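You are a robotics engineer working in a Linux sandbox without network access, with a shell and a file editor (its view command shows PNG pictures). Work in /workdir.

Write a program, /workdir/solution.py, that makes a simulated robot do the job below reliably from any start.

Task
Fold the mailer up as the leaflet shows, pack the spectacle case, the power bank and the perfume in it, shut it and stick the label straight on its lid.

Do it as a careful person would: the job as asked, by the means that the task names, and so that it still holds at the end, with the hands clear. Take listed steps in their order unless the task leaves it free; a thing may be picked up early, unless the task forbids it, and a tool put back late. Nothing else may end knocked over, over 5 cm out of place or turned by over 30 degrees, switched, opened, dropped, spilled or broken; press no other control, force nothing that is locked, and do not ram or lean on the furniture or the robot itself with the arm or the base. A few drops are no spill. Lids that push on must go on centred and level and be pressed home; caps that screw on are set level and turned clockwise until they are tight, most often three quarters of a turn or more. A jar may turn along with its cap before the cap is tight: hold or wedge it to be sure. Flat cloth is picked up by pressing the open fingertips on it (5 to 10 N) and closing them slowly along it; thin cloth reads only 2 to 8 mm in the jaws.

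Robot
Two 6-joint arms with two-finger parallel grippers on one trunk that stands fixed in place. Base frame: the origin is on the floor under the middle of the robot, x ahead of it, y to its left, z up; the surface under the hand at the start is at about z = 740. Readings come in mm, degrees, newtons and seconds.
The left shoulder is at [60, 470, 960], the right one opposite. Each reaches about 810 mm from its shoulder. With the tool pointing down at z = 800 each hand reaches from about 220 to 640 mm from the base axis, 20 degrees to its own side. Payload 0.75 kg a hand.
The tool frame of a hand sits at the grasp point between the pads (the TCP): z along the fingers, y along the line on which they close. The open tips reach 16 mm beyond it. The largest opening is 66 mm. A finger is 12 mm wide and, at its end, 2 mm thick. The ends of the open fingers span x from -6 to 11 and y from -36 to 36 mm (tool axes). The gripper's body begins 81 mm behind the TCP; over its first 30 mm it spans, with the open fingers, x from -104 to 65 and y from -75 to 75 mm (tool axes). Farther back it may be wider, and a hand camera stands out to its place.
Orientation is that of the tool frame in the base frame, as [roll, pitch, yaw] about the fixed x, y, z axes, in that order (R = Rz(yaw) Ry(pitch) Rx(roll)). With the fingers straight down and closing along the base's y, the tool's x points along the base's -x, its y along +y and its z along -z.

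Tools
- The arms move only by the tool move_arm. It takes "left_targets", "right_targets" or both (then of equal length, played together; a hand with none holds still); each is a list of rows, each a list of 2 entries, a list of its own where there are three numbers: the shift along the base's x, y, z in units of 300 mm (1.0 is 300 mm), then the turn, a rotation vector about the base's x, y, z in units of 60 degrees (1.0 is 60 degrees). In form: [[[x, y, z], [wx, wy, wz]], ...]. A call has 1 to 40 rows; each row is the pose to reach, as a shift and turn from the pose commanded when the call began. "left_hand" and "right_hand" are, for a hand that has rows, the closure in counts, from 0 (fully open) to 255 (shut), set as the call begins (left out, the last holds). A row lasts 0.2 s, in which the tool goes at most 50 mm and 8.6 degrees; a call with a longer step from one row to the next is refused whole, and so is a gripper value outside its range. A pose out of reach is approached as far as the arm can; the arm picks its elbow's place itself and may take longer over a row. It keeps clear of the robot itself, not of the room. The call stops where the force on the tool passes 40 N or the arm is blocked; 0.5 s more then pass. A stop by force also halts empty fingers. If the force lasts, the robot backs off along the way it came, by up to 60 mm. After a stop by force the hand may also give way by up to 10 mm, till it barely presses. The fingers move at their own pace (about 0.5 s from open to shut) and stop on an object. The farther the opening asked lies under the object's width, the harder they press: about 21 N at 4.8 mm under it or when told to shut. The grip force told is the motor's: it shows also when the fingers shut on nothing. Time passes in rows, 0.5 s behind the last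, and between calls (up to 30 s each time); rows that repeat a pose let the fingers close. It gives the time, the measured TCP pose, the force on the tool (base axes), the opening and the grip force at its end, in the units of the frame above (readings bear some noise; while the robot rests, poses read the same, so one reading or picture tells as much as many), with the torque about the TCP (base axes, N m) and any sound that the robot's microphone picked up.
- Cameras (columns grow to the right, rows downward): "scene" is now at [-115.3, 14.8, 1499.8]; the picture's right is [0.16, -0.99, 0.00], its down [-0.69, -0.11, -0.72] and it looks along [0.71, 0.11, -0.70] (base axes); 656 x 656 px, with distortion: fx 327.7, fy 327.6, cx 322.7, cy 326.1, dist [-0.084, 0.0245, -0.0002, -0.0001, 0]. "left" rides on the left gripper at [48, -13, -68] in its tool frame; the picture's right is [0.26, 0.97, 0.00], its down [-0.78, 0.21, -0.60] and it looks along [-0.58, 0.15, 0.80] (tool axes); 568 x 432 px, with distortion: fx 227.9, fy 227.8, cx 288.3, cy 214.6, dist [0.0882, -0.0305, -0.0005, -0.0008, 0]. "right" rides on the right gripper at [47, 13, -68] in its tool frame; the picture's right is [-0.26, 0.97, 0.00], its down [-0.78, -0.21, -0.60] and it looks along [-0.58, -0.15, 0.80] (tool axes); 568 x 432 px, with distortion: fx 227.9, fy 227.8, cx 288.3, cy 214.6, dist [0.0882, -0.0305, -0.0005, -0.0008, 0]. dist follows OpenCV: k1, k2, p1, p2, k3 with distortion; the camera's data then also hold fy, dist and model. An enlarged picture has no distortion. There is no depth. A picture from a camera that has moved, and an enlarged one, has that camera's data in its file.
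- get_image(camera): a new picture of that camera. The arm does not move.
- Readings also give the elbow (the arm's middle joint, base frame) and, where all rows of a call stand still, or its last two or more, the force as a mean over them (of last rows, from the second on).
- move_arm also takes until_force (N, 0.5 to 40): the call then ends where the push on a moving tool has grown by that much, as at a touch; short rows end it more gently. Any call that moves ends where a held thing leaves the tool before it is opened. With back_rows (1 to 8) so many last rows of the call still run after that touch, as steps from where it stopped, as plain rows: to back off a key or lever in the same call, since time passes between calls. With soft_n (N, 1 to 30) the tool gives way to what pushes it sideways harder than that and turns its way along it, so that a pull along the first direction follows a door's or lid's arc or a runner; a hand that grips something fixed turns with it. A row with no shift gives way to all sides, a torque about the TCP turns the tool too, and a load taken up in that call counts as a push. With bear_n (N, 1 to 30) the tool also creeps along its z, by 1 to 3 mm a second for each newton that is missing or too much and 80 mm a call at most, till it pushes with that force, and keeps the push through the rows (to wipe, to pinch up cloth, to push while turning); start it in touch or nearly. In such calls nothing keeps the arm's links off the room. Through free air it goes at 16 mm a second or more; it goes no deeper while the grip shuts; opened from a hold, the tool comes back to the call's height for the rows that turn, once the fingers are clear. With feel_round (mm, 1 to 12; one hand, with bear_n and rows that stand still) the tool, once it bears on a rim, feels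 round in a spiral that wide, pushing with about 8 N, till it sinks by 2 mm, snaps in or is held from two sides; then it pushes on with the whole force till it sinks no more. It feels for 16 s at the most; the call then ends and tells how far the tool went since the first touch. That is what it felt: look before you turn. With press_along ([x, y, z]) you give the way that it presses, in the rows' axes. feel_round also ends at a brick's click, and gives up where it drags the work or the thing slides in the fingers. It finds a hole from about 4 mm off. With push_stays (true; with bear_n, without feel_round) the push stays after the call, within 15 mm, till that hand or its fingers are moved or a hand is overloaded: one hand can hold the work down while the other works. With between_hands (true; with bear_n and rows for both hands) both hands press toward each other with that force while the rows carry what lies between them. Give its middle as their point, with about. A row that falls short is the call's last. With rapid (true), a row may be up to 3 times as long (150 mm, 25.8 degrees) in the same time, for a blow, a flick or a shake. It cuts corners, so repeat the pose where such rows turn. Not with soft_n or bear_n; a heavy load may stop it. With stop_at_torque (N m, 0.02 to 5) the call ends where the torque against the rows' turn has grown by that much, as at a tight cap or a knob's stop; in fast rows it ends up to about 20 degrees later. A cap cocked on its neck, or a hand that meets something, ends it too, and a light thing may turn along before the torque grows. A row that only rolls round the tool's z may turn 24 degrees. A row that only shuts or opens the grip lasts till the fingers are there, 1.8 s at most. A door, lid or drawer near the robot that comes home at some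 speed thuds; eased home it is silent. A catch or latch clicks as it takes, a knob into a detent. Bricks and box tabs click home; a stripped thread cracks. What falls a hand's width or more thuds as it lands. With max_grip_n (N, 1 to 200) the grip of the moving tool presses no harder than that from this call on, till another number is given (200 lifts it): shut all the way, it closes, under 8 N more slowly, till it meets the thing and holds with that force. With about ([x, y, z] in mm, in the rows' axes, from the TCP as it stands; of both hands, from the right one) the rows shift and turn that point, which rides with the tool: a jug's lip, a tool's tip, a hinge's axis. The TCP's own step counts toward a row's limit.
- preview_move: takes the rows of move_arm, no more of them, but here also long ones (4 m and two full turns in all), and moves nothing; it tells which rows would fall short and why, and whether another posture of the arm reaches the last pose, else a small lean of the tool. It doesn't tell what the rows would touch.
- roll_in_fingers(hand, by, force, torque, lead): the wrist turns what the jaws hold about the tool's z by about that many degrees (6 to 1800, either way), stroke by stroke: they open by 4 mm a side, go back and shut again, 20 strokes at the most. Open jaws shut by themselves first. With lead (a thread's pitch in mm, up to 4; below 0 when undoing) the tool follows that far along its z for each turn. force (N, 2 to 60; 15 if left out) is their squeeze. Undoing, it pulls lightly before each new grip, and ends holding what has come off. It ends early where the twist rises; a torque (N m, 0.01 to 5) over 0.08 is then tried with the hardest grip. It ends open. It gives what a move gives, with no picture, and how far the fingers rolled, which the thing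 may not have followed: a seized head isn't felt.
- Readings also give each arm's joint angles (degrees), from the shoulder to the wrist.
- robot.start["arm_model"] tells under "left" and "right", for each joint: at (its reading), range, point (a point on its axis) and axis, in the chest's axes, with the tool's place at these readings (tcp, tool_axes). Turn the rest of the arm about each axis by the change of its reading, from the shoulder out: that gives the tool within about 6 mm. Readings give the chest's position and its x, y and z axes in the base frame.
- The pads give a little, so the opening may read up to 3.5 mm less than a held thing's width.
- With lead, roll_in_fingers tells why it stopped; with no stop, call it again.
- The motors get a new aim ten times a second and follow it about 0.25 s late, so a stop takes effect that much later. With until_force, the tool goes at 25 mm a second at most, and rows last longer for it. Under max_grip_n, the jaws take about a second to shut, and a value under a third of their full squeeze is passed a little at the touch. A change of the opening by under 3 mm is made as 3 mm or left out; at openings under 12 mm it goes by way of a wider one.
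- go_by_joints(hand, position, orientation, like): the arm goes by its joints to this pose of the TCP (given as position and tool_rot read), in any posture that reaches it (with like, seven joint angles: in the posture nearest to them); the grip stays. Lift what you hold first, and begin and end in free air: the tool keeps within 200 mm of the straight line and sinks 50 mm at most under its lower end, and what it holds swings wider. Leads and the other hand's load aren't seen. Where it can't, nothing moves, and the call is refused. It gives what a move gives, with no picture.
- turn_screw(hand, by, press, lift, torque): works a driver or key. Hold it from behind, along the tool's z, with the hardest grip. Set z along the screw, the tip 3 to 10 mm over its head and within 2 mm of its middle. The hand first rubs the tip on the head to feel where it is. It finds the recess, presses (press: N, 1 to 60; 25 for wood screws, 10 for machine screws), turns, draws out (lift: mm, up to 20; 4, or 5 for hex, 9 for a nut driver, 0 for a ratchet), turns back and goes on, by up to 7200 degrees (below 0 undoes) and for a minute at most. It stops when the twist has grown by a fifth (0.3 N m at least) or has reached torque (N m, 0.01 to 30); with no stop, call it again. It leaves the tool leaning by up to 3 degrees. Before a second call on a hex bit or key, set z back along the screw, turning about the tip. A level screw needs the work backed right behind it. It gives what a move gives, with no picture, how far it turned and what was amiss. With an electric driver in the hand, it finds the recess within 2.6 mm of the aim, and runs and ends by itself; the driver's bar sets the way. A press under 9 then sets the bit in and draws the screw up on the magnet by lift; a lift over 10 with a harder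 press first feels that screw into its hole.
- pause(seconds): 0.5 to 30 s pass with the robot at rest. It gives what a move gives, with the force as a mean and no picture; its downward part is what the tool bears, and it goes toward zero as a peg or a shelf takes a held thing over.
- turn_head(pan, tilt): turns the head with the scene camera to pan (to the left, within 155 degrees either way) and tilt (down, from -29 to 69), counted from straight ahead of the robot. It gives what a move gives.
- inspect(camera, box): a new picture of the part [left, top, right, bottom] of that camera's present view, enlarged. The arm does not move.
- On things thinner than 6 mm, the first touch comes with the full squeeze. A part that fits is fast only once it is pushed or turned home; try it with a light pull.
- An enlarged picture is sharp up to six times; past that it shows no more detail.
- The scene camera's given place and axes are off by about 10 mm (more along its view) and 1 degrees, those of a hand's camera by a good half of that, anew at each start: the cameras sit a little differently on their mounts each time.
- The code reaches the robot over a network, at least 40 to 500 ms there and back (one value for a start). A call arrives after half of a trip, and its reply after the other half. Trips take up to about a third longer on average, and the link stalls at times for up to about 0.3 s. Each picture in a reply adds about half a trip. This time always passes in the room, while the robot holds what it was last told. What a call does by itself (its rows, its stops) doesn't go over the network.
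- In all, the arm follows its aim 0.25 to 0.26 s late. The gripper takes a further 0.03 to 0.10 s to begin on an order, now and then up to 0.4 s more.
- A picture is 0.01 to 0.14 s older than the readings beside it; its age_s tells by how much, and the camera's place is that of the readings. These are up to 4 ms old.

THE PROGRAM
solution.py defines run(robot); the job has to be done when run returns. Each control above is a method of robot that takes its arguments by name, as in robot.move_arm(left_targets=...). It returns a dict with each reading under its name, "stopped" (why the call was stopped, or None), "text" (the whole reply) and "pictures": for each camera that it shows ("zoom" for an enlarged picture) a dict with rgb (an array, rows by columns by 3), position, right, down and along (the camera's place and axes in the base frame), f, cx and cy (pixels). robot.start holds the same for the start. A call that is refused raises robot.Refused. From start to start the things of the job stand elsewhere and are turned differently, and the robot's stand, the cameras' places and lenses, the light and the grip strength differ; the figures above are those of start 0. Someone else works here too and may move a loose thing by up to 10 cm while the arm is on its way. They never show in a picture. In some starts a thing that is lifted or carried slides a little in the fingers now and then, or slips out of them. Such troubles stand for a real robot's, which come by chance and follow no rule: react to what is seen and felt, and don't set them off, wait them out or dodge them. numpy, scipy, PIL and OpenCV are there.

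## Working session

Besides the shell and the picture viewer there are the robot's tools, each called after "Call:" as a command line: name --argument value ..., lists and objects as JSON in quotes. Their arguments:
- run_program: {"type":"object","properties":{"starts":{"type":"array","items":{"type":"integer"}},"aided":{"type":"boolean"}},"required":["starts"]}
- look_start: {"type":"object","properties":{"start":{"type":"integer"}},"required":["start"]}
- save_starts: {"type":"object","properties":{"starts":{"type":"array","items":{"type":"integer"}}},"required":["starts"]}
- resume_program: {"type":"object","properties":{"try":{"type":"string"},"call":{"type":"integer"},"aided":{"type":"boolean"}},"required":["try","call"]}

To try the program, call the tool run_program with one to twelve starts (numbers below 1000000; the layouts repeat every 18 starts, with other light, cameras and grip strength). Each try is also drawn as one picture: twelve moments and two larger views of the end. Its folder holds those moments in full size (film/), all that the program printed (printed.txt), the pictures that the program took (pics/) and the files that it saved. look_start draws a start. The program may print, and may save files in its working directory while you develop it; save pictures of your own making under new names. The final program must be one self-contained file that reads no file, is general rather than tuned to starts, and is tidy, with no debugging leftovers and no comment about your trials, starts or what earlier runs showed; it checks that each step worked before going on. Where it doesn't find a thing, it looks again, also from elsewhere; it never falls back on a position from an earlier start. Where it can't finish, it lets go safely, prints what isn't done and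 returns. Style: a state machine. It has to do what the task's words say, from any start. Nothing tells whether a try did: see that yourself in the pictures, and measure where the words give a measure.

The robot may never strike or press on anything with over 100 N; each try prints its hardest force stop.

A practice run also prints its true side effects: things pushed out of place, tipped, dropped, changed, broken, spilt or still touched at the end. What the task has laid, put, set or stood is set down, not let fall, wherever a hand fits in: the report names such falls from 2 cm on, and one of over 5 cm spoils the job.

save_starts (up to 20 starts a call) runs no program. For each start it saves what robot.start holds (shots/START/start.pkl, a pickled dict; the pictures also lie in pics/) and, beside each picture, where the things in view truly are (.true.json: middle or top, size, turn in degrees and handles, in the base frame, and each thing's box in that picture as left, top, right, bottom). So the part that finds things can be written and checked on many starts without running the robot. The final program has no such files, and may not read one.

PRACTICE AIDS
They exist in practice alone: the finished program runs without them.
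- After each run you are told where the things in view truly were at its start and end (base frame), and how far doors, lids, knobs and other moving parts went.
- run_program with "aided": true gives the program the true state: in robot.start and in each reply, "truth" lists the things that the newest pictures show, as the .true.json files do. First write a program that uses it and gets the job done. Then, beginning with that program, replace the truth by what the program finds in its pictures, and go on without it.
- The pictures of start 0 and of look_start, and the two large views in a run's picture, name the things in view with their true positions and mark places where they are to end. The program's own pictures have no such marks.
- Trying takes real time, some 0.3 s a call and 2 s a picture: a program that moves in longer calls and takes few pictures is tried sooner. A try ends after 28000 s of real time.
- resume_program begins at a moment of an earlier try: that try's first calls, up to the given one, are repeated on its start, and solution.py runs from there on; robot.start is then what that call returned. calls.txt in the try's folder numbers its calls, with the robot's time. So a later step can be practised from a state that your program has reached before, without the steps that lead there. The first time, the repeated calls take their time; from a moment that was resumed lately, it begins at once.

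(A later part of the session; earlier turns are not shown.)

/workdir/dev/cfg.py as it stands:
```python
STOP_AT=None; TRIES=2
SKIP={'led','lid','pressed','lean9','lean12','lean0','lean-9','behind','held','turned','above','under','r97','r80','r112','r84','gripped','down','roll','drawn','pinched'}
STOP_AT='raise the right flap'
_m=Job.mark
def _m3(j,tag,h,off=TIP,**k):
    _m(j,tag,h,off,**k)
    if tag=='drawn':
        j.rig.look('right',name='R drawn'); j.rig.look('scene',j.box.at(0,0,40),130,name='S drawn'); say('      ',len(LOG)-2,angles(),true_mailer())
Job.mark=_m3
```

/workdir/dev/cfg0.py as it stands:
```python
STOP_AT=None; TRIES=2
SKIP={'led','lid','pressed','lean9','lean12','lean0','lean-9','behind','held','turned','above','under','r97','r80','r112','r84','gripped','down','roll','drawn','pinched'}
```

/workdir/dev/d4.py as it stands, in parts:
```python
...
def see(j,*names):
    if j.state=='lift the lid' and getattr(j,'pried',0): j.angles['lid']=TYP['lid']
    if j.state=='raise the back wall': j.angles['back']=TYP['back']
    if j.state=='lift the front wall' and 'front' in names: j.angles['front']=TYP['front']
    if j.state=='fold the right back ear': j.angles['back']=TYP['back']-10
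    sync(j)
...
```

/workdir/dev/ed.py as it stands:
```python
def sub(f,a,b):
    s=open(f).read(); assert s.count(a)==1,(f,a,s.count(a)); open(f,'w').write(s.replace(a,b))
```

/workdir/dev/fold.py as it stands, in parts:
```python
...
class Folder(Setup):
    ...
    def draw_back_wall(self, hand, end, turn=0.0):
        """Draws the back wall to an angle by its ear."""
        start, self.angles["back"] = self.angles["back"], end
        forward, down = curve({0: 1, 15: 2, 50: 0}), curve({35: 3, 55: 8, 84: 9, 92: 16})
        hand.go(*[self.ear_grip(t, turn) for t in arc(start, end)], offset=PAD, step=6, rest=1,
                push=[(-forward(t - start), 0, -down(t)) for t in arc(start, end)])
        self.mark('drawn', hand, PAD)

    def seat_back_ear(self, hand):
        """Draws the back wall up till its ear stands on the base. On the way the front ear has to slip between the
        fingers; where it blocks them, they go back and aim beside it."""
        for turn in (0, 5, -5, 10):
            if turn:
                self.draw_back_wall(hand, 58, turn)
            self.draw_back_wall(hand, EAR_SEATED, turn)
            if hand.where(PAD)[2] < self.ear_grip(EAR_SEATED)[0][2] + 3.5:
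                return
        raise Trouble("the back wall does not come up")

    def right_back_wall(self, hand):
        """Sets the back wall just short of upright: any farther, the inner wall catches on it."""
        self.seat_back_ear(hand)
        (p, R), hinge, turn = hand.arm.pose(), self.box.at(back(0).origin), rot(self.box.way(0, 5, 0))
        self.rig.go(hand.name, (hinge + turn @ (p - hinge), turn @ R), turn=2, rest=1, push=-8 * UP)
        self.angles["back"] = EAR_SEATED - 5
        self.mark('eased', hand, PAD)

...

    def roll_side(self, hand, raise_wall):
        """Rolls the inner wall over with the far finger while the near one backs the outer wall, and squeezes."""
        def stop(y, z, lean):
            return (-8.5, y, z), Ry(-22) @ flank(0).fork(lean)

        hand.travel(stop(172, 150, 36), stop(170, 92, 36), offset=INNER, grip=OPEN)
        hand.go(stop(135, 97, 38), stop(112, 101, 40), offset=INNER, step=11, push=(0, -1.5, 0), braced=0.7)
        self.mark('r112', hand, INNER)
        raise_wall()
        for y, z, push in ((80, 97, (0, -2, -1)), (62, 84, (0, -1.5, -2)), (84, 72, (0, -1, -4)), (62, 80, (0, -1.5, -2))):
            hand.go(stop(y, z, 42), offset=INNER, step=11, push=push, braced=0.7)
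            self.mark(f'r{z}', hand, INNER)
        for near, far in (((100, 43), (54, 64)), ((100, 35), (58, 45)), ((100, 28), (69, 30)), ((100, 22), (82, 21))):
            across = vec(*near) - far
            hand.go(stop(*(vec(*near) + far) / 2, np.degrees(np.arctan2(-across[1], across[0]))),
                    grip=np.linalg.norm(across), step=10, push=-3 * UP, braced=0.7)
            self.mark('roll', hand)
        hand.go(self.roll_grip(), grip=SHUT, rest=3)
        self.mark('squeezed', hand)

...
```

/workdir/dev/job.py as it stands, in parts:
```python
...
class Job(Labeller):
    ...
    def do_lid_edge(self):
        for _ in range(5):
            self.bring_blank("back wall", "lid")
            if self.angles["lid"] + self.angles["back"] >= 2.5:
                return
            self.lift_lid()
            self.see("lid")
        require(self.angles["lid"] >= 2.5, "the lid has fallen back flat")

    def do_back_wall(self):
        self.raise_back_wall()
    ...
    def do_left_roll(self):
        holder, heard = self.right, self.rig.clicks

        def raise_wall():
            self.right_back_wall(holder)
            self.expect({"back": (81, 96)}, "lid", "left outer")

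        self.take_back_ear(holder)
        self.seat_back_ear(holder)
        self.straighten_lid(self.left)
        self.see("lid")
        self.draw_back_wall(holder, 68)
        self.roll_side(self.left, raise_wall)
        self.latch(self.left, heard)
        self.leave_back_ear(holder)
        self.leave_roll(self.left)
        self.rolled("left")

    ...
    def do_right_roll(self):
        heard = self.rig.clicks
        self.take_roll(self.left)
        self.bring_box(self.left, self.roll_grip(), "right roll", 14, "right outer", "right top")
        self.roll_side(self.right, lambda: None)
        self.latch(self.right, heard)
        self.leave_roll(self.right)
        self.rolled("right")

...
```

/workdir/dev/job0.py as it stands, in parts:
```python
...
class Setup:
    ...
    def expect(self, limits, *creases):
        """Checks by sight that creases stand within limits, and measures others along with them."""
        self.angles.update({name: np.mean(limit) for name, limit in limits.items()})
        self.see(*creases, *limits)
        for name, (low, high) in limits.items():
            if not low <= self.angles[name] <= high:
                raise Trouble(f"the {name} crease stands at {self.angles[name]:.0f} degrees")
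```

```bash
cd /workdir/dev && python3 - <<'E'
from ed import sub
sub('fold.py','''    def right_back_wall(self, hand):
        """Sets the back wall just short of upright: any farther, the inner wall catches on it."""
        self.seat_back_ear(hand)
''','''    def ease_back_wall(self, hand):
        """Sets the seated back wall just short of upright: any farther, the inner wall catches on it."""
''')
sub('fold.py','for turn in (0, 5, -5, 10):','for turn in (0, 10, 16, 5, -5):')
sub('fold.py','def roll_side(self, hand, raise_wall):','def roll_side(self, hand):')
sub('fold.py','''        raise_wall()
''','''        self.expect({"back": (80, 97)}, "lid", f"{hand.name} outer")
''')
sub('job.py','''        holder, heard = self.right, self.rig.clicks

        def raise_wall():
            self.right_back_wall(holder)
            self.expect({"back": (81, 96)}, "lid", "left outer")

''','''        holder, heard = self.right, self.rig.clicks
''')
sub('job.py','''        self.see("lid")
        self.draw_back_wall(holder, 68)
        self.roll_side(self.left, raise_wall)
''','''        self.ease_back_wall(holder)
        self.roll_side(self.left)
''')
sub('job.py','self.roll_side(self.right, lambda: None)','self.roll_side(self.right)')
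E
cp cfg0.py cfg.py; cat >> cfg.py <<'E'
STOP_AT='place the mailer'
SKIP-={'r112','r97'}
E
python3 d4.py | tail -1; grep -h "checkpoint 12" ../runs/092_start{43,53,40,48}/out.txt ../runs/082_start23/out.txt ../runs/088_start16/out.txt; ./b.sh 092_start43:12 092_start53:12 092_start40:12 082_start23:12 088_start16:12
```

```text
rows 1847 calls 278
## checkpoint 12 302 596.9
## checkpoint 12 298 460.5
## checkpoint 12 300 522.4
## checkpoint 12 324 595.7
## checkpoint 12 312 465.8
## checkpoint 12 312 576.7
resume 092_start43 call 302
resume 092_start53 call 298
resume 092_start40 call 300
resume 082_start23 call 312
resume 088_start16 call 312
```

Call:
resume_program --try "092_start53" --call 298 --aided true

```text
start 53: the program ran to its end; ended at 581 s after 87 calls; force stops 0; side effects: lp box left side is still touched; lp box left inner is still touched; picture: runs/099_start53/film.png
truly, at the start (base frame, mm): mailer middle [318.0, -25.0, 741.0], turned -108.0 degrees; spectacle case middle [269.0, 387.0, 753.0], turned 93.0 degrees; mailer inside top [322.0, -26.0, 743.0], turned -108.0 degrees; power bank middle [475.0, 304.0, 750.0], turned -125.0 degrees; perfume middle [415.0, 458.0, 753.0], turned -27.0 degrees; label middle [471.0, -312.0, 815.0], turned -54.0 degrees; mailer front wall middle [233.0, 3.0, 741.0], turned to 0.0 degrees (shut 90.0, open 0.0); mailer right outer wall middle [278.0, -148.0, 741.0], turned to -0.0 degrees (shut 90.0, open 0.0); mailer right front ear middle [196.0, -112.0, 741.0], turned to -0.0 degrees (shut 90.0, open 0.0); mailer back wall middle [405.0, -54.0, 741.0], turned to -0.0 degrees (shut 90.0, open 0.0); mailer right wall top middle [267.0, -182.0, 741.0], turned to 0.0 degrees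 (shut 90.0, open 0.0); mailer right back ear middle [365.0, -168.0, 741.0], turned to 0.0 degrees (shut 90.0, open 0.0); mailer left outer wall middle [359.0, 98.0, 741.0], turned to -0.0 degrees (shut 90.0, open 0.0); mailer left front ear middle [272.0, 118.0, 741.0], turned to -0.0 degrees (shut 90.0, open 0.0); mailer right inner wall middle [256.0, -214.0, 741.0], turned to 0.0 degrees (shut 90.0, open 0.0); mailer left back ear middle [441.0, 62.0, 741.0], turned to 0.0 degrees (shut 90.0, open 0.0)
truly, at the end (base frame, mm): mailer middle [390.0, 76.0, 741.0], turned -75.0 degrees; spectacle case middle [269.0, 387.0, 753.0], turned 93.0 degrees; mailer inside top [394.0, 77.0, 743.0], turned -75.0 degrees; perfume middle [415.0, 458.0, 753.0], turned -27.0 degrees; label middle [471.0, -312.0, 815.0], turned -54.0 degrees; mailer left inner wall middle [366.0, 164.0, 774.0], turned to 98.5 degrees (shut 90.0, open 0.0); mailer left outer wall middle [364.0, 170.0, 773.0], turned to 90.1 degrees (shut 90.0, open 0.0); mailer left front ear middle [332.0, 158.0, 772.0], turned to 89.7 degrees (shut 90.0, open 0.0); mailer left wall top middle [365.0, 167.0, 805.0], turned to 81.9 degrees (shut 90.0, open 0.0); mailer left back ear middle [397.0, 176.0, 772.0], turned to 89.7 degrees (shut 90.0, open 0.0); mailer right wall top middle [415.0, -16.0, 805.0], turned to 80.1 degrees (shut 90.0, open 0.0); mailer front wall middle [332.0, 60.0, 773.0], turned to 88.5 degrees (shut 90.0, open 0.0); mailer right front ear middle [383.0, -25.0, 772.0], turned to 89.5 degrees (shut 90.0, open 0.0); mailer right outer wall middle [416.0, -19.0, 773.0], turned to 89.6 degrees (shut 90.0, open 0.0); mailer right inner wall middle [414.0, -13.0, 775.0], turned to 99.1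 degrees (shut 90.0, open 0.0); mailer right lid wing middle [481.0, -14.0, 862.0], turned to 1.3 degrees (shut 90.0, open 0.0)
truly, parts that move: mailer front wall turns from 90 (shut) to 0 (open) degrees: 0 at the start, 0 to 89.7 on the way, 88.5 at the end; mailer right outer wall turns from 90 (shut) to 0 (open) degrees: -0 at the start, -3.3 to 90.4 on the way, 89.6 at the end; mailer right front ear turns from 90 (shut) to 0 (open) degrees: -0 at the start, -0 to 90 on the way, 89.5 at the end; mailer back wall turns from 90 (shut) to 0 (open) degrees: -0 at the start, -0 to 92.3 on the way, 87.3 at the end; mailer right wall top turns from 90 (shut) to 0 (open) degrees: 0 at the start, -0.3 to 99.4 on the way, 80.1 at the end; mailer right back ear turns from 90 (shut) to 0 (open) degrees: 0 at the start, 0 to 90 on the way, 89.5 at the end; mailer left outer wall turns from 90 (shut) to 0 (open) degrees: -0 at the start, -0 to 90.4 on the way, 90.1 at the end; mailer left front ear turns from 90 (shut) to 0 (open) degrees: -0 at the start, -0 to 90 on the way, 89.7 at the end
```

Call:
resume_program --try "088_start16" --call 312 --aided true

```text
start 16: the program ran to its end; ended at 728 s after 87 calls; force stops 0; side effects: lp box left side is still touched; lp box left inner is still touched; picture: runs/100_start16/film.png
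truly, at the start (base frame, mm): mailer middle [349.0, 13.0, 741.0], turned -66.0 degrees; spectacle case middle [306.0, 339.0, 753.0], turned 79.0 degrees; mailer inside top [353.0, 15.0, 743.0], turned -66.0 degrees; power bank middle [329.0, 466.0, 750.0], turned -4.0 degrees; perfume middle [436.0, 431.0, 753.0], turned 30.0 degrees; label middle [488.0, -305.0, 815.0], turned -113.0 degrees; mailer right outer wall middle [402.0, -106.0, 741.0], turned to -0.0 degrees (shut 90.0, open 0.0); mailer front wall middle [267.0, -23.0, 741.0], turned to 0.0 degrees (shut 90.0, open 0.0); mailer right front ear middle [316.0, -134.0, 741.0], turned to -0.0 degrees (shut 90.0, open 0.0); mailer right wall top middle [416.0, -138.0, 741.0], turned to 0.0 degrees (shut 90.0, open 0.0); mailer back wall middle [432.0, 50.0, 741.0], turned to -0.0 degrees (shut 90.0, open 0.0); mailer right back ear middle [480.0, -62.0, 741.0], turned to 0.0 degrees (shut 90.0, open 0.0); mailer right inner wall middle [429.0, -169.0, 741.0], turned to 0.0 degrees (shut 90.0, open 0.0); mailer left outer wall middle [297.0, 132.0, 741.0], turned to -0.0 degrees (shut 90.0, open 0.0); mailer left front ear middle [219.0, 88.0, 741.0], turned to -0.0 degrees (shut 90.0, open 0.0); mailer left back ear middle [382.0, 160.0, 741.0], turned to 0.0 degrees (shut 90.0, open 0.0)
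truly, at the end (base frame, mm): mailer middle [385.0, 78.0, 742.0], turned -74.0 degrees; spectacle case middle [306.0, 339.0, 753.0], turned 79.0 degrees; mailer inside top [389.0, 79.0, 743.0], turned -74.0 degrees; power bank middle [329.0, 466.0, 750.0], turned -4.0 degrees; perfume middle [436.0, 431.0, 753.0], turned 30.0 degrees; label middle [488.0, -305.0, 815.0], turned -113.0 degrees; mailer left inner wall middle [360.0, 166.0, 774.0], turned to 98.7 degrees (shut 90.0, open 0.0); mailer left outer wall middle [358.0, 172.0, 773.0], turned to 90.0 degrees (shut 90.0, open 0.0); mailer left wall top middle [359.0, 169.0, 805.0], turned to 81.7 degrees (shut 90.0, open 0.0); mailer left back ear middle [391.0, 178.0, 772.0], turned to 89.6 degrees (shut 90.0, open 0.0); mailer right wall top middle [411.0, -14.0, 805.0], turned to 80.5 degrees (shut 90.0, open 0.0); mailer right front ear middle [379.0, -23.0, 772.0], turned to 89.5 degrees (shut 90.0, open 0.0); mailer front wall middle [328.0, 61.0, 773.0], turned to 90.2 degrees (shut 90.0, open 0.0); mailer right outer wall middle [412.0, -17.0, 773.0], turned to 89.6 degrees (shut 90.0, open 0.0); mailer right inner wall middle [410.0, -10.0, 775.0], turned to 98.7 degrees (shut 90.0, open 0.0); mailer right lid wing middle [479.0, -10.0, 862.0], turned to 0.1 degrees (shut 90.0, open 0.0)
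truly, parts that move: mailer right outer wall turns from 90 (shut) to 0 (open) degrees: -0 at the start, -6.6 to 90.4 on the way, 89.6 at the end; mailer front wall turns from 90 (shut) to 0 (open) degrees: 0 at the start, 0 to 161.7 on the way, 90.2 at the end; mailer right front ear turns from 90 (shut) to 0 (open) degrees: -0 at the start, -78.9 to 160.1 on the way, 89.5 at the end; mailer right wall top turns from 90 (shut) to 0 (open) degrees: 0 at the start, -1.2 to 99.6 on the way, 80.5 at the end; mailer back wall turns from 90 (shut) to 0 (open) degrees: -0 at the start, -0 to 97.1 on the way, 87.3 at the end; mailer right back ear turns from 90 (shut) to 0 (open) degrees: 0 at the start, -1.2 to 161.2 on the way, 89.5 at the end; mailer right inner wall turns from 90 (shut) to 0 (open) degrees: 0 at the start, -0.6 to 111.3 on the way, 98.7 at the end; mailer left outer wall turns from 90 (shut) to 0 (open) degrees: -0 at the start, -0.8 to 90.5 on the way, 90 at the end
```

```bash
cd /workdir/dev; for r in 099_start53 100_start16; do echo "#### $r"; sed 's/[a-z]*=[-0-9]*? //g' ../runs/$r/out.txt | grep "drawn\|lid back\|eased\|r112\| see \|squeezed\|lean\|click\|TROU" | sed 's/ r[blf][a-z]*=[-0-9]*//g; s/ l[bf]e=[-0-9]*//g' | cut -c1-165; done
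cp fold.py old/fold_100.py; cp job.py old/job_100.py; cp label.py old/label_100.py
```

```text
#### 099_start53
   drawn r [22.5 96.7 20.3] F [-0.3 -0.  20.2] g 2.0
   lid back 0 l [104.8  -6.1 214. ] F [-9.1  3.3  0.7] g 0.0 bw=92 fw=90 lid=-19 tf=-3 [400. -41. -24.] t 0
   eased 1 r [23.7 97.4 22.3] F [-0.5  1.1  6.2] g 2.0 bw=88 fw=90 liw=1 lid=-3 [401. -42. -24.] t 0
   r112 2 l [ -8.1 109.3 101.4] F [-3.1  1.2  1.6] g 65.9 liw=1 llw=2 low=70 lwt=42 [401. -41. -24.] t 0
   see 3 [400.1 -37.3 -23.3] [-0.9  3.7  0.4] 0.001 lid=-3/-3? left outer=72/70 back=88/88? tilt 0
   squeezed 6 l [-4.4 94.7 27. ] F [ 3.3 -3.1 -1.2] g 8.6 liw=109 low=90 lwt=71 [403. -42. -25.] t 0
   lean9 l [-5.7 95.3 22.7] F [ 5.5 -2.7  0.2] g 10.5
   lean0 l [-6.7 95.5 21.8] F [-4.5  2.4  2.6] g 8.2
   TEXT 327 heard: click, click
   lean-9 l [-8.2 92.4 21.1] F [-6.5  4.4 12. ] g 10.1
   see 7 [404.1 -39.9 -23.4] [0.1 4.1 0.2] 0.001 back=88/87? lid=-3/-3 left outer=89/90? tilt 0
   see 8 [388.5 141.   16. ] [-2.5  2.   0.8] 0.009 back=88/87 lid=-1/-3 tilt 0
   see 10 [386.3 141.9  15.5] [-2.7  1.9  0.8] 0.006 right outer=46/90? right top=42/87? tilt 0
   see 11 [388.2  76.7  15.5] [-1.8  3.7  0.5] 0.012 right outer=45/90? right top=42/87? tilt 0
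   r112 12 r [-10.1 108.2 100.7] F [-3.9  1.4  1.2] g 65.5 liw=99 low=90 lwt=82 riw=2 row=64 rwt=47 [390.  74.  15.] t 0
   see 13 [388.1  77.   15.5] [-1.9  3.   0.5] 0.016 lid=-1/-3? right outer=65/64 back=87/87? tilt 0
   squeezed 16 r [-6.8 87.6 28.3] F [ 2.8 -2.5  0. ] g 16.8 liw=99 low=90 lwt=82 riw=85 row=89 rwt=82 [390.  75.  15.] t 0
   lean9 r [-6.6 89.7 28.9] F [ 4.  -4.6  3.3] g 11.3
   lean0 r [-6.3 91.1 27.9] F [-5.2  3.3 10.1] g 8.6
   TEXT 381 heard: click, click
   lean-9 r [-6.1 91.9 27.3] F [-4.5  5.1 17. ] g 9.8
#### 100_start16
   drawn r [23.2 96.9 20. ] F [-2.  -0.8 22.2] g 1.9
   lid back 0 l [106.7 -29.3 211.3] F [-9.8  4.7  0.3] g 0.0 bw=92 fw=90 lid=-21 tf=-3 [389.  -8. -17.] t 0
   eased 1 r [24.3 97.4 22.5] F [-1.4  1.2  6.7] g 1.9 bw=88 fw=90 liw=18 lid=-6 [389.  -8. -17.] t 0
   r112 2 l [ -9.7 107.7 100.9] F [-2.8  0.7  2.8] g 65.5 liw=18 low=63 lwt=37 [388.  -7. -16.] t 0
   see 3 [390.5  -6.3 -16.2] [2.5 0.7 0.1] 0.009 lid=-4/-6? left outer=63/64 back=87/88? tilt 0
   squeezed 6 l [-4.2 88.8 28. ] F [ 5.6 -4.3 -0.2] g 16.9 fw=90 liw=88 low=89 lwt=81 [390. -10. -16.] t 0
   lean9 l [-2.8 92.8 28.6] F [ 3.9 -2.4  0.5] g 11.2
   lean0 l [-2.7 94.6 27.6] F [-3.6  3.7  9.3] g 8.5
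   TEXT 339 heard: click, click
   lean-9 l [-2.2 95.2 27.2] F [-4.1  5.7 18.1] g 10.2
   see 7 [392.8  -9.7 -17.1] [2.8 0.3 0. ] 0.005 back=88/87? lid=-5/-6? left outer=90/90? tilt 0
   see 8 [388.5 124.8  15.7] [ 2.5 -0.2 -0. ] 0.008 back=87/87 lid=-4/-6 tilt 0
   see 10 [385.8 122.9  14.9] [ 2.8 -1.1  0.1] 0.006 right outer=46/90? right top=47/91? tilt 0
   see 11 [386.9  77.   15.5] [ 1.9 -0.  -0. ] 0.012 right outer=47/90? right top=44/91? tilt 0
   r112 12 r [-11.1 107.2 102.4] F [-3.1  1.5  1.8] g 65.7 liw=99 low=90 lwt=81 riw=2 row=65 rwt=50 [385.  77.  15.] t 0
   see 13 [387.5  76.9  15.2] [ 2.5 -0.1 -0.3] 0.012 lid=-3/-6? right outer=69/65 back=86/87? tilt 0
   squeezed 16 r [-7.2 88.9 26.6] F [ 1.7 -2.7  1.4] g 16.3 liw=99 low=90 lwt=82 riw=93 row=89 rwt=77 [385.  77.  16.] t 0
   lean9 r [-5.5 90.9 27.2] F [ 6.7 -7.4 -1.2] g 10.5
   lean0 r [-6.2 92.3 26.3] F [-3.5  2.8  5.2] g 8.2
   TEXT 395 heard: click, click
   lean-9 r [-6.1 93.1 25.5] F [-7.2  7.8 15.4] g 10.8
```

```bash
cd /workdir/dev && cat see.py goods.py
```

```text
# ---------------------------------------------------------------- pictures

class View:
    """A picture with the place of its camera as told and as believed."""

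    def __init__(self, picture):
        self.rgb = picture["rgb"]
        self.focal = vec(picture["f"], picture.get("fy", picture["f"]))
        self.centre = vec(picture["cx"], picture["cy"])
        self.dist = np.array(picture.get("dist", np.zeros(5)), float)
        self.told = np.array(picture["position"], float), np.column_stack([picture[k] for k in ("right", "down", "along")])
        self.pose, self.hand = self.told, None
        smooth = cv2.GaussianBlur(self.rgb.astype(np.float32), (0, 0), 0.8)
        self.smooth, self.light = smooth, smooth.mean(-1)
        self.brown = (smooth[..., 0] - smooth[..., 2]) / (smooth[..., 0] + smooth[..., 2] + 40)

    def project(self, points, pose=None):
        """The pixels of points; those far off the camera's axis come out far off the picture."""
        p, R = pose or self.pose
        local = (np.asarray(points, float) - p) @ R
        depth = np.maximum(local[..., 2], 0.05 * np.linalg.norm(local, axis=-1))
        x, y = local[..., 0] / depth, local[..., 1] / depth
        r2, d = np.minimum(x * x + y * y, 3.2), self.dist
        k = 1 + d[0] * r2 + d[1] * r2 * r2
        bent = np.stack([x * k + 2 * d[2] * x * y + d[3] * (r2 + 2 * x * x),
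                         y * k + d[2] * (r2 + 2 * y * y) + 2 * d[3] * x * y], -1)
        return self.centre + self.focal * bent

    def on_level(self, pixels, z):
        """Where the rays of pixels meet a height."""
        K = np.array([[self.focal[0], 0, self.centre[0]], [0, self.focal[1], self.centre[1]], [0, 0, 1]])
        flat = cv2.undistortPoints(np.asarray(pixels, float).reshape(-1, 1, 2), K, self.dist)[:, 0]
        rays = np.column_stack([flat, np.ones(len(flat))]) @ self.pose[1].T
        return self.pose[0] + rays * ((z - self.pose[0][2]) / rays[:, 2:])

    def sample(self, image, points):
        """The values of an image at the pixels of points, NaN outside it."""
        u = self.project(points)
        if image.ndim == 3:
            return np.stack([read(image[..., k], u) for k in range(3)], -1)
        return read(image, u)


def read(image, pixels):
    return map_coordinates(image, [pixels[..., 1], pixels[..., 0]], output=np.float32, order=1, cval=np.nan)


def moved(pose, by):
    """A pose shifted and turned along the base's axes."""
    return pose[0] + by[:3], rot(by[3:]) @ pose[1]


def level_grid(low, high, z, step):
    """Points on a level: rows go along x, columns along y."""
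    x, y = np.meshgrid(np.arange(low[0], high[0], step), np.arange(low[1], high[1], step), indexing="ij")
    return np.stack([x, y, np.full(x.shape, float(z))], -1)


def as_edges(points, along, outward):
    """Edges as three sets of points: on the edges, a little along them and a little outside."""
    return np.array([points, np.add(points, 0.5 * np.array(along)), np.add(points, 0.5 * np.array(outward))])


def across(pixels):
    """The way outward across edges, from the pixels of their three sets of points."""
    n = (pixels[1] - pixels[0])[:, ::-1] * [-1, 1]
    n /= np.linalg.norm(n, axis=1, keepdims=True) + 1e-9
    return n * np.sign(((pixels[2] - pixels[0]) * n).sum(1, keepdims=True) + 1e-12)


def steps_across(image, u, n, reach, usable=None):
    """Seeks, across each edge, the steepest drop of an image. Gives its pixels and its height."""
    steps = np.arange(-reach - 6, reach + 6.01, 0.5)
    line = u[:, None] + n[:, None] * steps[None, :, None]
    values = read(image, line)
    drop = np.nan_to_num(values[:, 10:-14] - values[:, 14:-10])
    if usable is not None:
        usable = read(usable.astype(np.float32), line) > 0.5
        drop *= usable[:, 24:] & usable[:, :-24]
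    steps, rows = steps[12:-12], np.arange(len(u))
    k = np.argmax(drop * (1 - 0.3 * np.abs(steps) / reach), 1)
    before, best, after = (drop[rows, np.clip(k + i, 0, len(steps) - 1)] for i in (-1, 0, 1))
    fine = steps[k] + 0.25 * np.clip((before - after) / (before + after - 2 * best - 1e-9), -1, 1)
    return u + n * fine[:, None], best


def card_steps(view, u, n, reach):
    """Seeks the steps from brown card to a pale ground. Gives their pixels and which were found."""
    found, height = steps_across(view.brown, u, n, reach, view.light > 48)
    return found, height > 0.035


def fit_outline(view, pixels_for, spread, reaches, seek=card_steps):
    """Finds the values at which edges lie on those of a picture; pixels_for turns values into the edges' pixels.

    Gives the values, their information matrix and which edge points agree."""
    values = np.zeros(len(spread))
    for reach in reaches:
        pixels = pixels_for(values)
        n = across(pixels)
        found, ok = seek(view, pixels[0], n, reach)

        def misses(v):
            return np.r_[((pixels_for(v)[0] - found) * n).sum(1) * ok, 0.5 * v / spread]

        fit = least_squares(misses, values, loss="soft_l1" if reach > 10 else "cauchy", f_scale=max(0.5, reach / 6),
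                            max_nfev=12)
        values = fit.x
    return values, fit.jac.T @ fit.jac / 0.25, ok & (np.abs(fit.fun[:-len(spread)]) < 0.4 * reaches[-1])


def fit_place(view, place, edges, reaches, seek=card_steps, spread=vec(20, 20, 8)):
    """Shifts and turns a place till edges that go with it lie on those of a picture. Gives it and the share that agrees."""
    by, _, agree = fit_outline(view, lambda v: view.project(place.changed(v).at(edges)), spread, reaches, seek)
    return place.changed(by), agree.mean()


# ---------------------------------------------------------------- the flat blank

CARD = 2.8
BLANK = [[(-121.5, 12), (-121.5, 94), (-119.6, 96), (-118, 124), (-104, 148), (-66.5, 148), (-62.3, 144)],
         [(-60.3, 150), (-60.3, 160)], [(-56, 162), (-53, 226), (-44, 226)], [(-18, 226), (18, 226)],
         [(44, 226), (53, 226), (56, 162)], [(62.3, 144), (66.5, 148), (104, 148), (118, 124), (119.6, 98)],
         [(128, 99), (130.5, 104), (137, 112.7), (147, 122.4), (161, 132), (174.5, 140), (211.5, 140), (231, 87.5)],
         [(240, 82), (274, 82), (281, 80.5), (288, 76), (293, 69), (295, 61), (295, 0)]]
SLOTS = [line for x in (-43.5, 18.5) for line in ([(x, 88.3), (x + 25, 88.3)], [(x + 25, 93), (x, 93)])]


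def edges_of(lines, z, step=6.0):
    """Points along lines and their mirror images, with the way along and the way out (to the left of a line)."""
    points, along, outward = [], [], []
    for line in lines:
        for a, b in zip(np.array(line, float), np.array(line[1:], float)):
            count, d = max(1, int(np.linalg.norm(b - a) / step)), unit(b - a)
            for t in (np.arange(count) + 0.5) / count:
                for s in (1, -1):
                    points.append([*((a + t * (b - a)) * [1, s]), z])
                    along.append([d[0], s * d[1], 0])
                    outward.append([-d[1], s * d[0], 0])
    return as_edges(points, along, outward)


class Place:
    """Where a thing stands on the table: its origin and its turn."""

    def __init__(self, x, y, angle, z=TABLE):
        self.origin, self.angle, self.R = vec(x, y, z), angle, Rz(angle)

    def at(self, *local):
        return self.origin + self.way(*local)

    def way(self, *local):
        return np.asarray(local if len(local) == 3 else local[0], float) @ self.R.T

    def local(self, points):
        return (points - self.origin) @ self.R

    def changed(self, by):
        """This place shifted along x and y, turned and, with a fourth value, raised."""
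        return Place(self.origin[0] + by[0], self.origin[1] + by[1], self.angle + by[2], self.origin[2] + sum(by[3:]))

    def near(self, other, distance, turn, period=360):
        return np.linalg.norm(self.origin - other.origin) < distance and abs(wrap(self.angle - other.angle, period)) < turn

    def camera_seeing(self, other, pose):
        """The camera pose from which this place looks as the other does from the given pose."""
        return self.at(other.local(pose[0])), self.R @ other.R.T @ pose[1]


def find_blank(view):
    """The rough place of the flat blank in a wide picture and how well its shape agrees (up to 1)."""
    step, half = 6.0, 52
    grid = level_grid((-150, -700), (1050, 800), TABLE, step)
    brown, light = view.sample(view.brown, grid), view.sample(view.light, grid)
    seen = np.nan_to_num(light) > 80
    pale = np.percentile(brown[seen], 25)
    card = np.where(seen, np.where((brown > pale + 0.09) & (brown < pale + 0.3), 1, -1), 0).astype(np.float32)
    side = np.array([point for line in BLANK for point in line])
    shape = np.vstack([side, side[::-1] * [1, -1]])
    best = 0.0, None
    for angle in range(-180, 180, 3):
        mask = np.zeros((2 * half + 1,) * 2, np.uint8)
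        cv2.fillPoly(mask, [np.round((shape @ Rz(angle)[:2, :2].T)[:, ::-1] / step + half).astype(np.int32)], 1)
        pattern = 2.0 * mask - cv2.dilate(mask, np.ones((9, 9), np.uint8))
        score = cv2.matchTemplate(card, pattern.astype(np.float32), cv2.TM_CCORR) / np.abs(pattern).sum()
        row, column = np.unravel_index(np.argmax(score), score.shape)
        if score[row, column] > best[0]:
            best = score[row, column], Place(*grid[row + half, column + half, :2], angle)
    return best[1], best[0]


# ---------------------------------------------------------------- calibration

FLAT_EDGES = edges_of(BLANK + SLOTS, CARD)
ARM_SPREAD = vec(3, 3, 3, 3, 3, 3, 6, 6, 6, 0.6, 0.6, 6, 6, 6, 0.6, 0.6, 0.6)
POSE_SPREAD = vec(15, 15, 15, 4, 4, 4)
POSE_FLOOR = vec(0.6, 0.6, 0.6, 0.15, 0.15, 0.15)


def hand_camera(arm, q, mount, errors=None):
    """The true pose of a hand's camera, from the joint readings and its told place on the tool."""
    e = arm.errors if errors is None else errors
    p, R = arm.pose(q, e)
    return p + R @ (mount[0] + e[11:14]), R @ rot(e[14:17]) @ mount[1]


class Sighting:
    """The pose of a hand's camera as measured against the flat blank."""

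    def __init__(self, view, blank, reaches):
        edges = blank.at(FLAT_EDGES)
        by, information, agree = fit_outline(view, lambda v: view.project(edges, moved(view.pose, v)), POSE_SPREAD, reaches)
        self.view, self.blank, self.pose, self.count = view, blank, moved(view.pose, by), agree.sum()
        self.weights = np.linalg.cholesky(np.linalg.inv(np.linalg.inv(information) + np.diag(POSE_FLOOR ** 2))).T

    def miss(self, arm, errors, blank):
        p, R = self.blank.camera_seeing(blank, hand_camera(arm, self.view.q, self.view.mount, errors))
        return self.weights @ np.r_[p - self.pose[0], np.degrees(cv2.Rodrigues(R @ self.pose[1].T)[0][:, 0])]


def adjust_arms(arms, sightings, blank, rough):
    """Sets the arms' errors so that all sightings agree. Gives the blank's place and each sighting's miss."""
    def parts(v):
        return {"left": v[:17], "right": v[17:34]}, rough.changed(v[34:])

    def misses(v):
        errors, place = parts(v)
        return np.concatenate([s.miss(arms[s.view.hand], errors[s.view.hand], place) for s in sightings]
                              + [v / np.r_[ARM_SPREAD, ARM_SPREAD, 15, 15, 2]])

    start = np.r_[arms["left"].errors, arms["right"].errors, (blank.origin - rough.origin)[:2], blank.angle - rough.angle]
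    fit = least_squares(misses, start, loss="soft_l1", f_scale=2.0, max_nfev=10)
    errors, place = parts(fit.x)
    for hand in HANDS:
        arms[hand].errors = errors[hand]
    return place, np.sqrt((fit.fun[:-37].reshape(-1, 6) ** 2).mean(1))


# ---------------------------------------------------------------- finding the goods

PLATFORM = vec(182, 836)        # how far ahead and how high the platform under the arms reaches
CORNERS = np.array(list(product((-0.5, 0.5), (-0.5, 0.5), (0, 1))))


def filled(view, *outlines):
    """The mask of the pixels that convex bodies cover."""
    mask = np.zeros(view.light.shape, np.uint8)
    for points in outlines:
        cv2.fillConvexPoly(mask, cv2.convexHull(np.round(view.project(points)).astype(np.int32)), 1)
    return mask > 0


def open_view(view):
    """The mask of the pixels that neither the platform nor the camera's own fingers can hide."""
    rows, columns = np.indices(view.light.shape)[:, ::4, ::4]
    pixels = np.stack([columns, rows], -1)
    rays = view.on_level(pixels, view.pose[0][2] - 1) - view.pose[0]
    free = view.pose[0][0] + rays[:, 0] * max(0.0, view.pose[0][2] - PLATFORM[1]) > PLATFORM[0] + 12
    if view.hand:
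        local = rays @ view.pose[1] @ view.mount[1].T
        x, y = (view.mount[0] + local * ((TIP[2] - view.mount[0][2]) / np.maximum(local[:, 2:], 1e-3)))[:, :2].T
        free &= (x > 12) | (np.abs(y) < view.gap / 2 - 4)
    return cv2.resize(free.reshape(rows.shape).astype(np.uint8), view.light.shape[::-1], interpolation=cv2.INTER_NEAREST) > 0


def balanced(view):
    """The picture's colours as shares of the table's."""
    pale = view.smooth[::4, ::4].reshape(-1, 3)
    light = pale.min(1)
    low, high = np.percentile(light, (80, 95))
    return view.smooth / np.median(pale[(light >= low) & (light <= high)], 0)


def coloured(view, colour, glare=False):
    """The mask of the pixels that are red, green or black; with glare, also of those that a highlight has paled."""
    r, g, b = np.moveaxis(balanced(view), -1, 0)
    plain = {"red": (r > 1.45 * g + 0.02) & (b > 0.72 * g), "green": (g > 1.35 * r + 0.02) & (g > 1.08 * b),
             "black": (np.maximum(r, g) < 0.42) & (r < 1.12 * b + 0.02) & (g < 1.3 * r + 0.02)}
    paled = {"red": (r > g + 0.1) & (b > g - 0.05), "green": (g > r + 0.05) & (g > b + 0.01),
             "black": (np.maximum(r, g) < 0.62) & (r < b + 0.02) & (g < r + 0.04)}
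    mask = plain[colour] | (paled[colour] & glare)
    mask = cv2.morphologyEx(mask.astype(np.uint8), cv2.MORPH_OPEN, np.ones((2, 2), np.uint8))
    return cv2.morphologyEx(mask, cv2.MORPH_CLOSE, np.ones((7, 7), np.uint8)) > 0


def blobs_of(view, colour, free):
    """The convex masks of the larger patches of a colour, without and with what glare has paled."""
    plain = coloured(view, colour) & free
    for mask in (plain, coloured(view, colour, glare=True) & free):
        count, labels, stats, _ = cv2.connectedComponentsWithStats(mask.astype(np.uint8))
        for index in sorted(range(1, count), key=lambda k: -stats[k, cv2.CC_STAT_AREA])[:8]:
            patch, blob = labels == index, np.zeros(mask.shape, np.uint8)
            if colour != "black" or plain[patch].mean() > 0.1:
                yield cv2.fillConvexPoly(blob, cv2.convexHull(cv2.findNonZero(patch.astype(np.uint8))), 1) > 0


def find_block(view, good, likely):
    """The block of this colour and size that stands where likely holds: how well it agrees (up to 1) and its rough place."""
    free, best = open_view(view), (0.0, None)
    moves = np.vstack([np.zeros(3), np.diag([1, 0.6, 0.5]), -np.diag([1, 0.6, 0.5])])
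    for blob in blobs_of(view, good.colour, free):
        def agreement(place):
            shape = filled(view, place.at(CORNERS * (good.size - 0.5 * good.rounding))) & free
            return np.count_nonzero(shape & blob) / np.count_nonzero(shape | blob)

        x, y, _ = view.on_level(np.argwhere(blob).mean(0)[::-1], TABLE + good.size[2] / 2)[0]
        if likely(x, y):
            place = max((Place(x, y, angle) for angle in range(0, 180, 10)), key=agreement)
            for step in (12, 12, 12, 12, 6, 6, 6, 6, 3, 3, 3, 3, 1.5, 1.5) if agreement(place) > 0.15 else ():
                place = max((place.changed(step * move @ place.R.T) for move in moves), key=agreement)
            best = max(best, (agreement(place), place), key=lambda pair: pair[0])
    return best


def block_edges(view, place, good):
    """The rounded edges of a block that bound it in a picture."""
    half, edges = good.size / 2, []
    eye = place.local(view.pose[0]) - UP * half[2]
    for along, (a, b) in product(range(3), product((-1, 1), repeat=2)):
        way, first, second = np.eye(3)[along], a * np.eye(3)[along - 1], b * np.eye(3)[along - 2]
        core = (first + second) * (half - good.rounding)
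        if ((eye - core) @ first > 0) != ((eye - core) @ second > 0):
            out = unit(np.cross(way, eye - core))
            out *= np.sign(out @ (first + second))
            edges += [(core + out * good.rounding + way * t + UP * half[2], way, out) for t in np.arange(9 - half[along], half[along] - 8, 3)]
    return as_edges(*zip(*edges))


def fit_block(view, place, good, reaches):
    """The exact place of a dark or strongly coloured block on the pale table."""
    colours, free = balanced(view), open_view(view)
    depth = np.abs(colours[..., 0] - colours[..., 1]) - np.sqrt(np.minimum(colours.min(-1), 1.0))
    depth = cv2.morphologyEx(depth.astype(np.float32), cv2.MORPH_CLOSE, np.ones((7, 7), np.uint8))

    def seek(_, u, n, reach):
        found, height = steps_across(depth, u, n, reach, free)
        return found, height > 0.05

    edges = block_edges(view, place, good)
    seen = read(free.astype(np.float32), view.project(place.at(edges[0]))) > 0.5
    return fit_place(view, place, edges[:, seen], reaches, seek)[0] if seen.sum() > 10 else place
```

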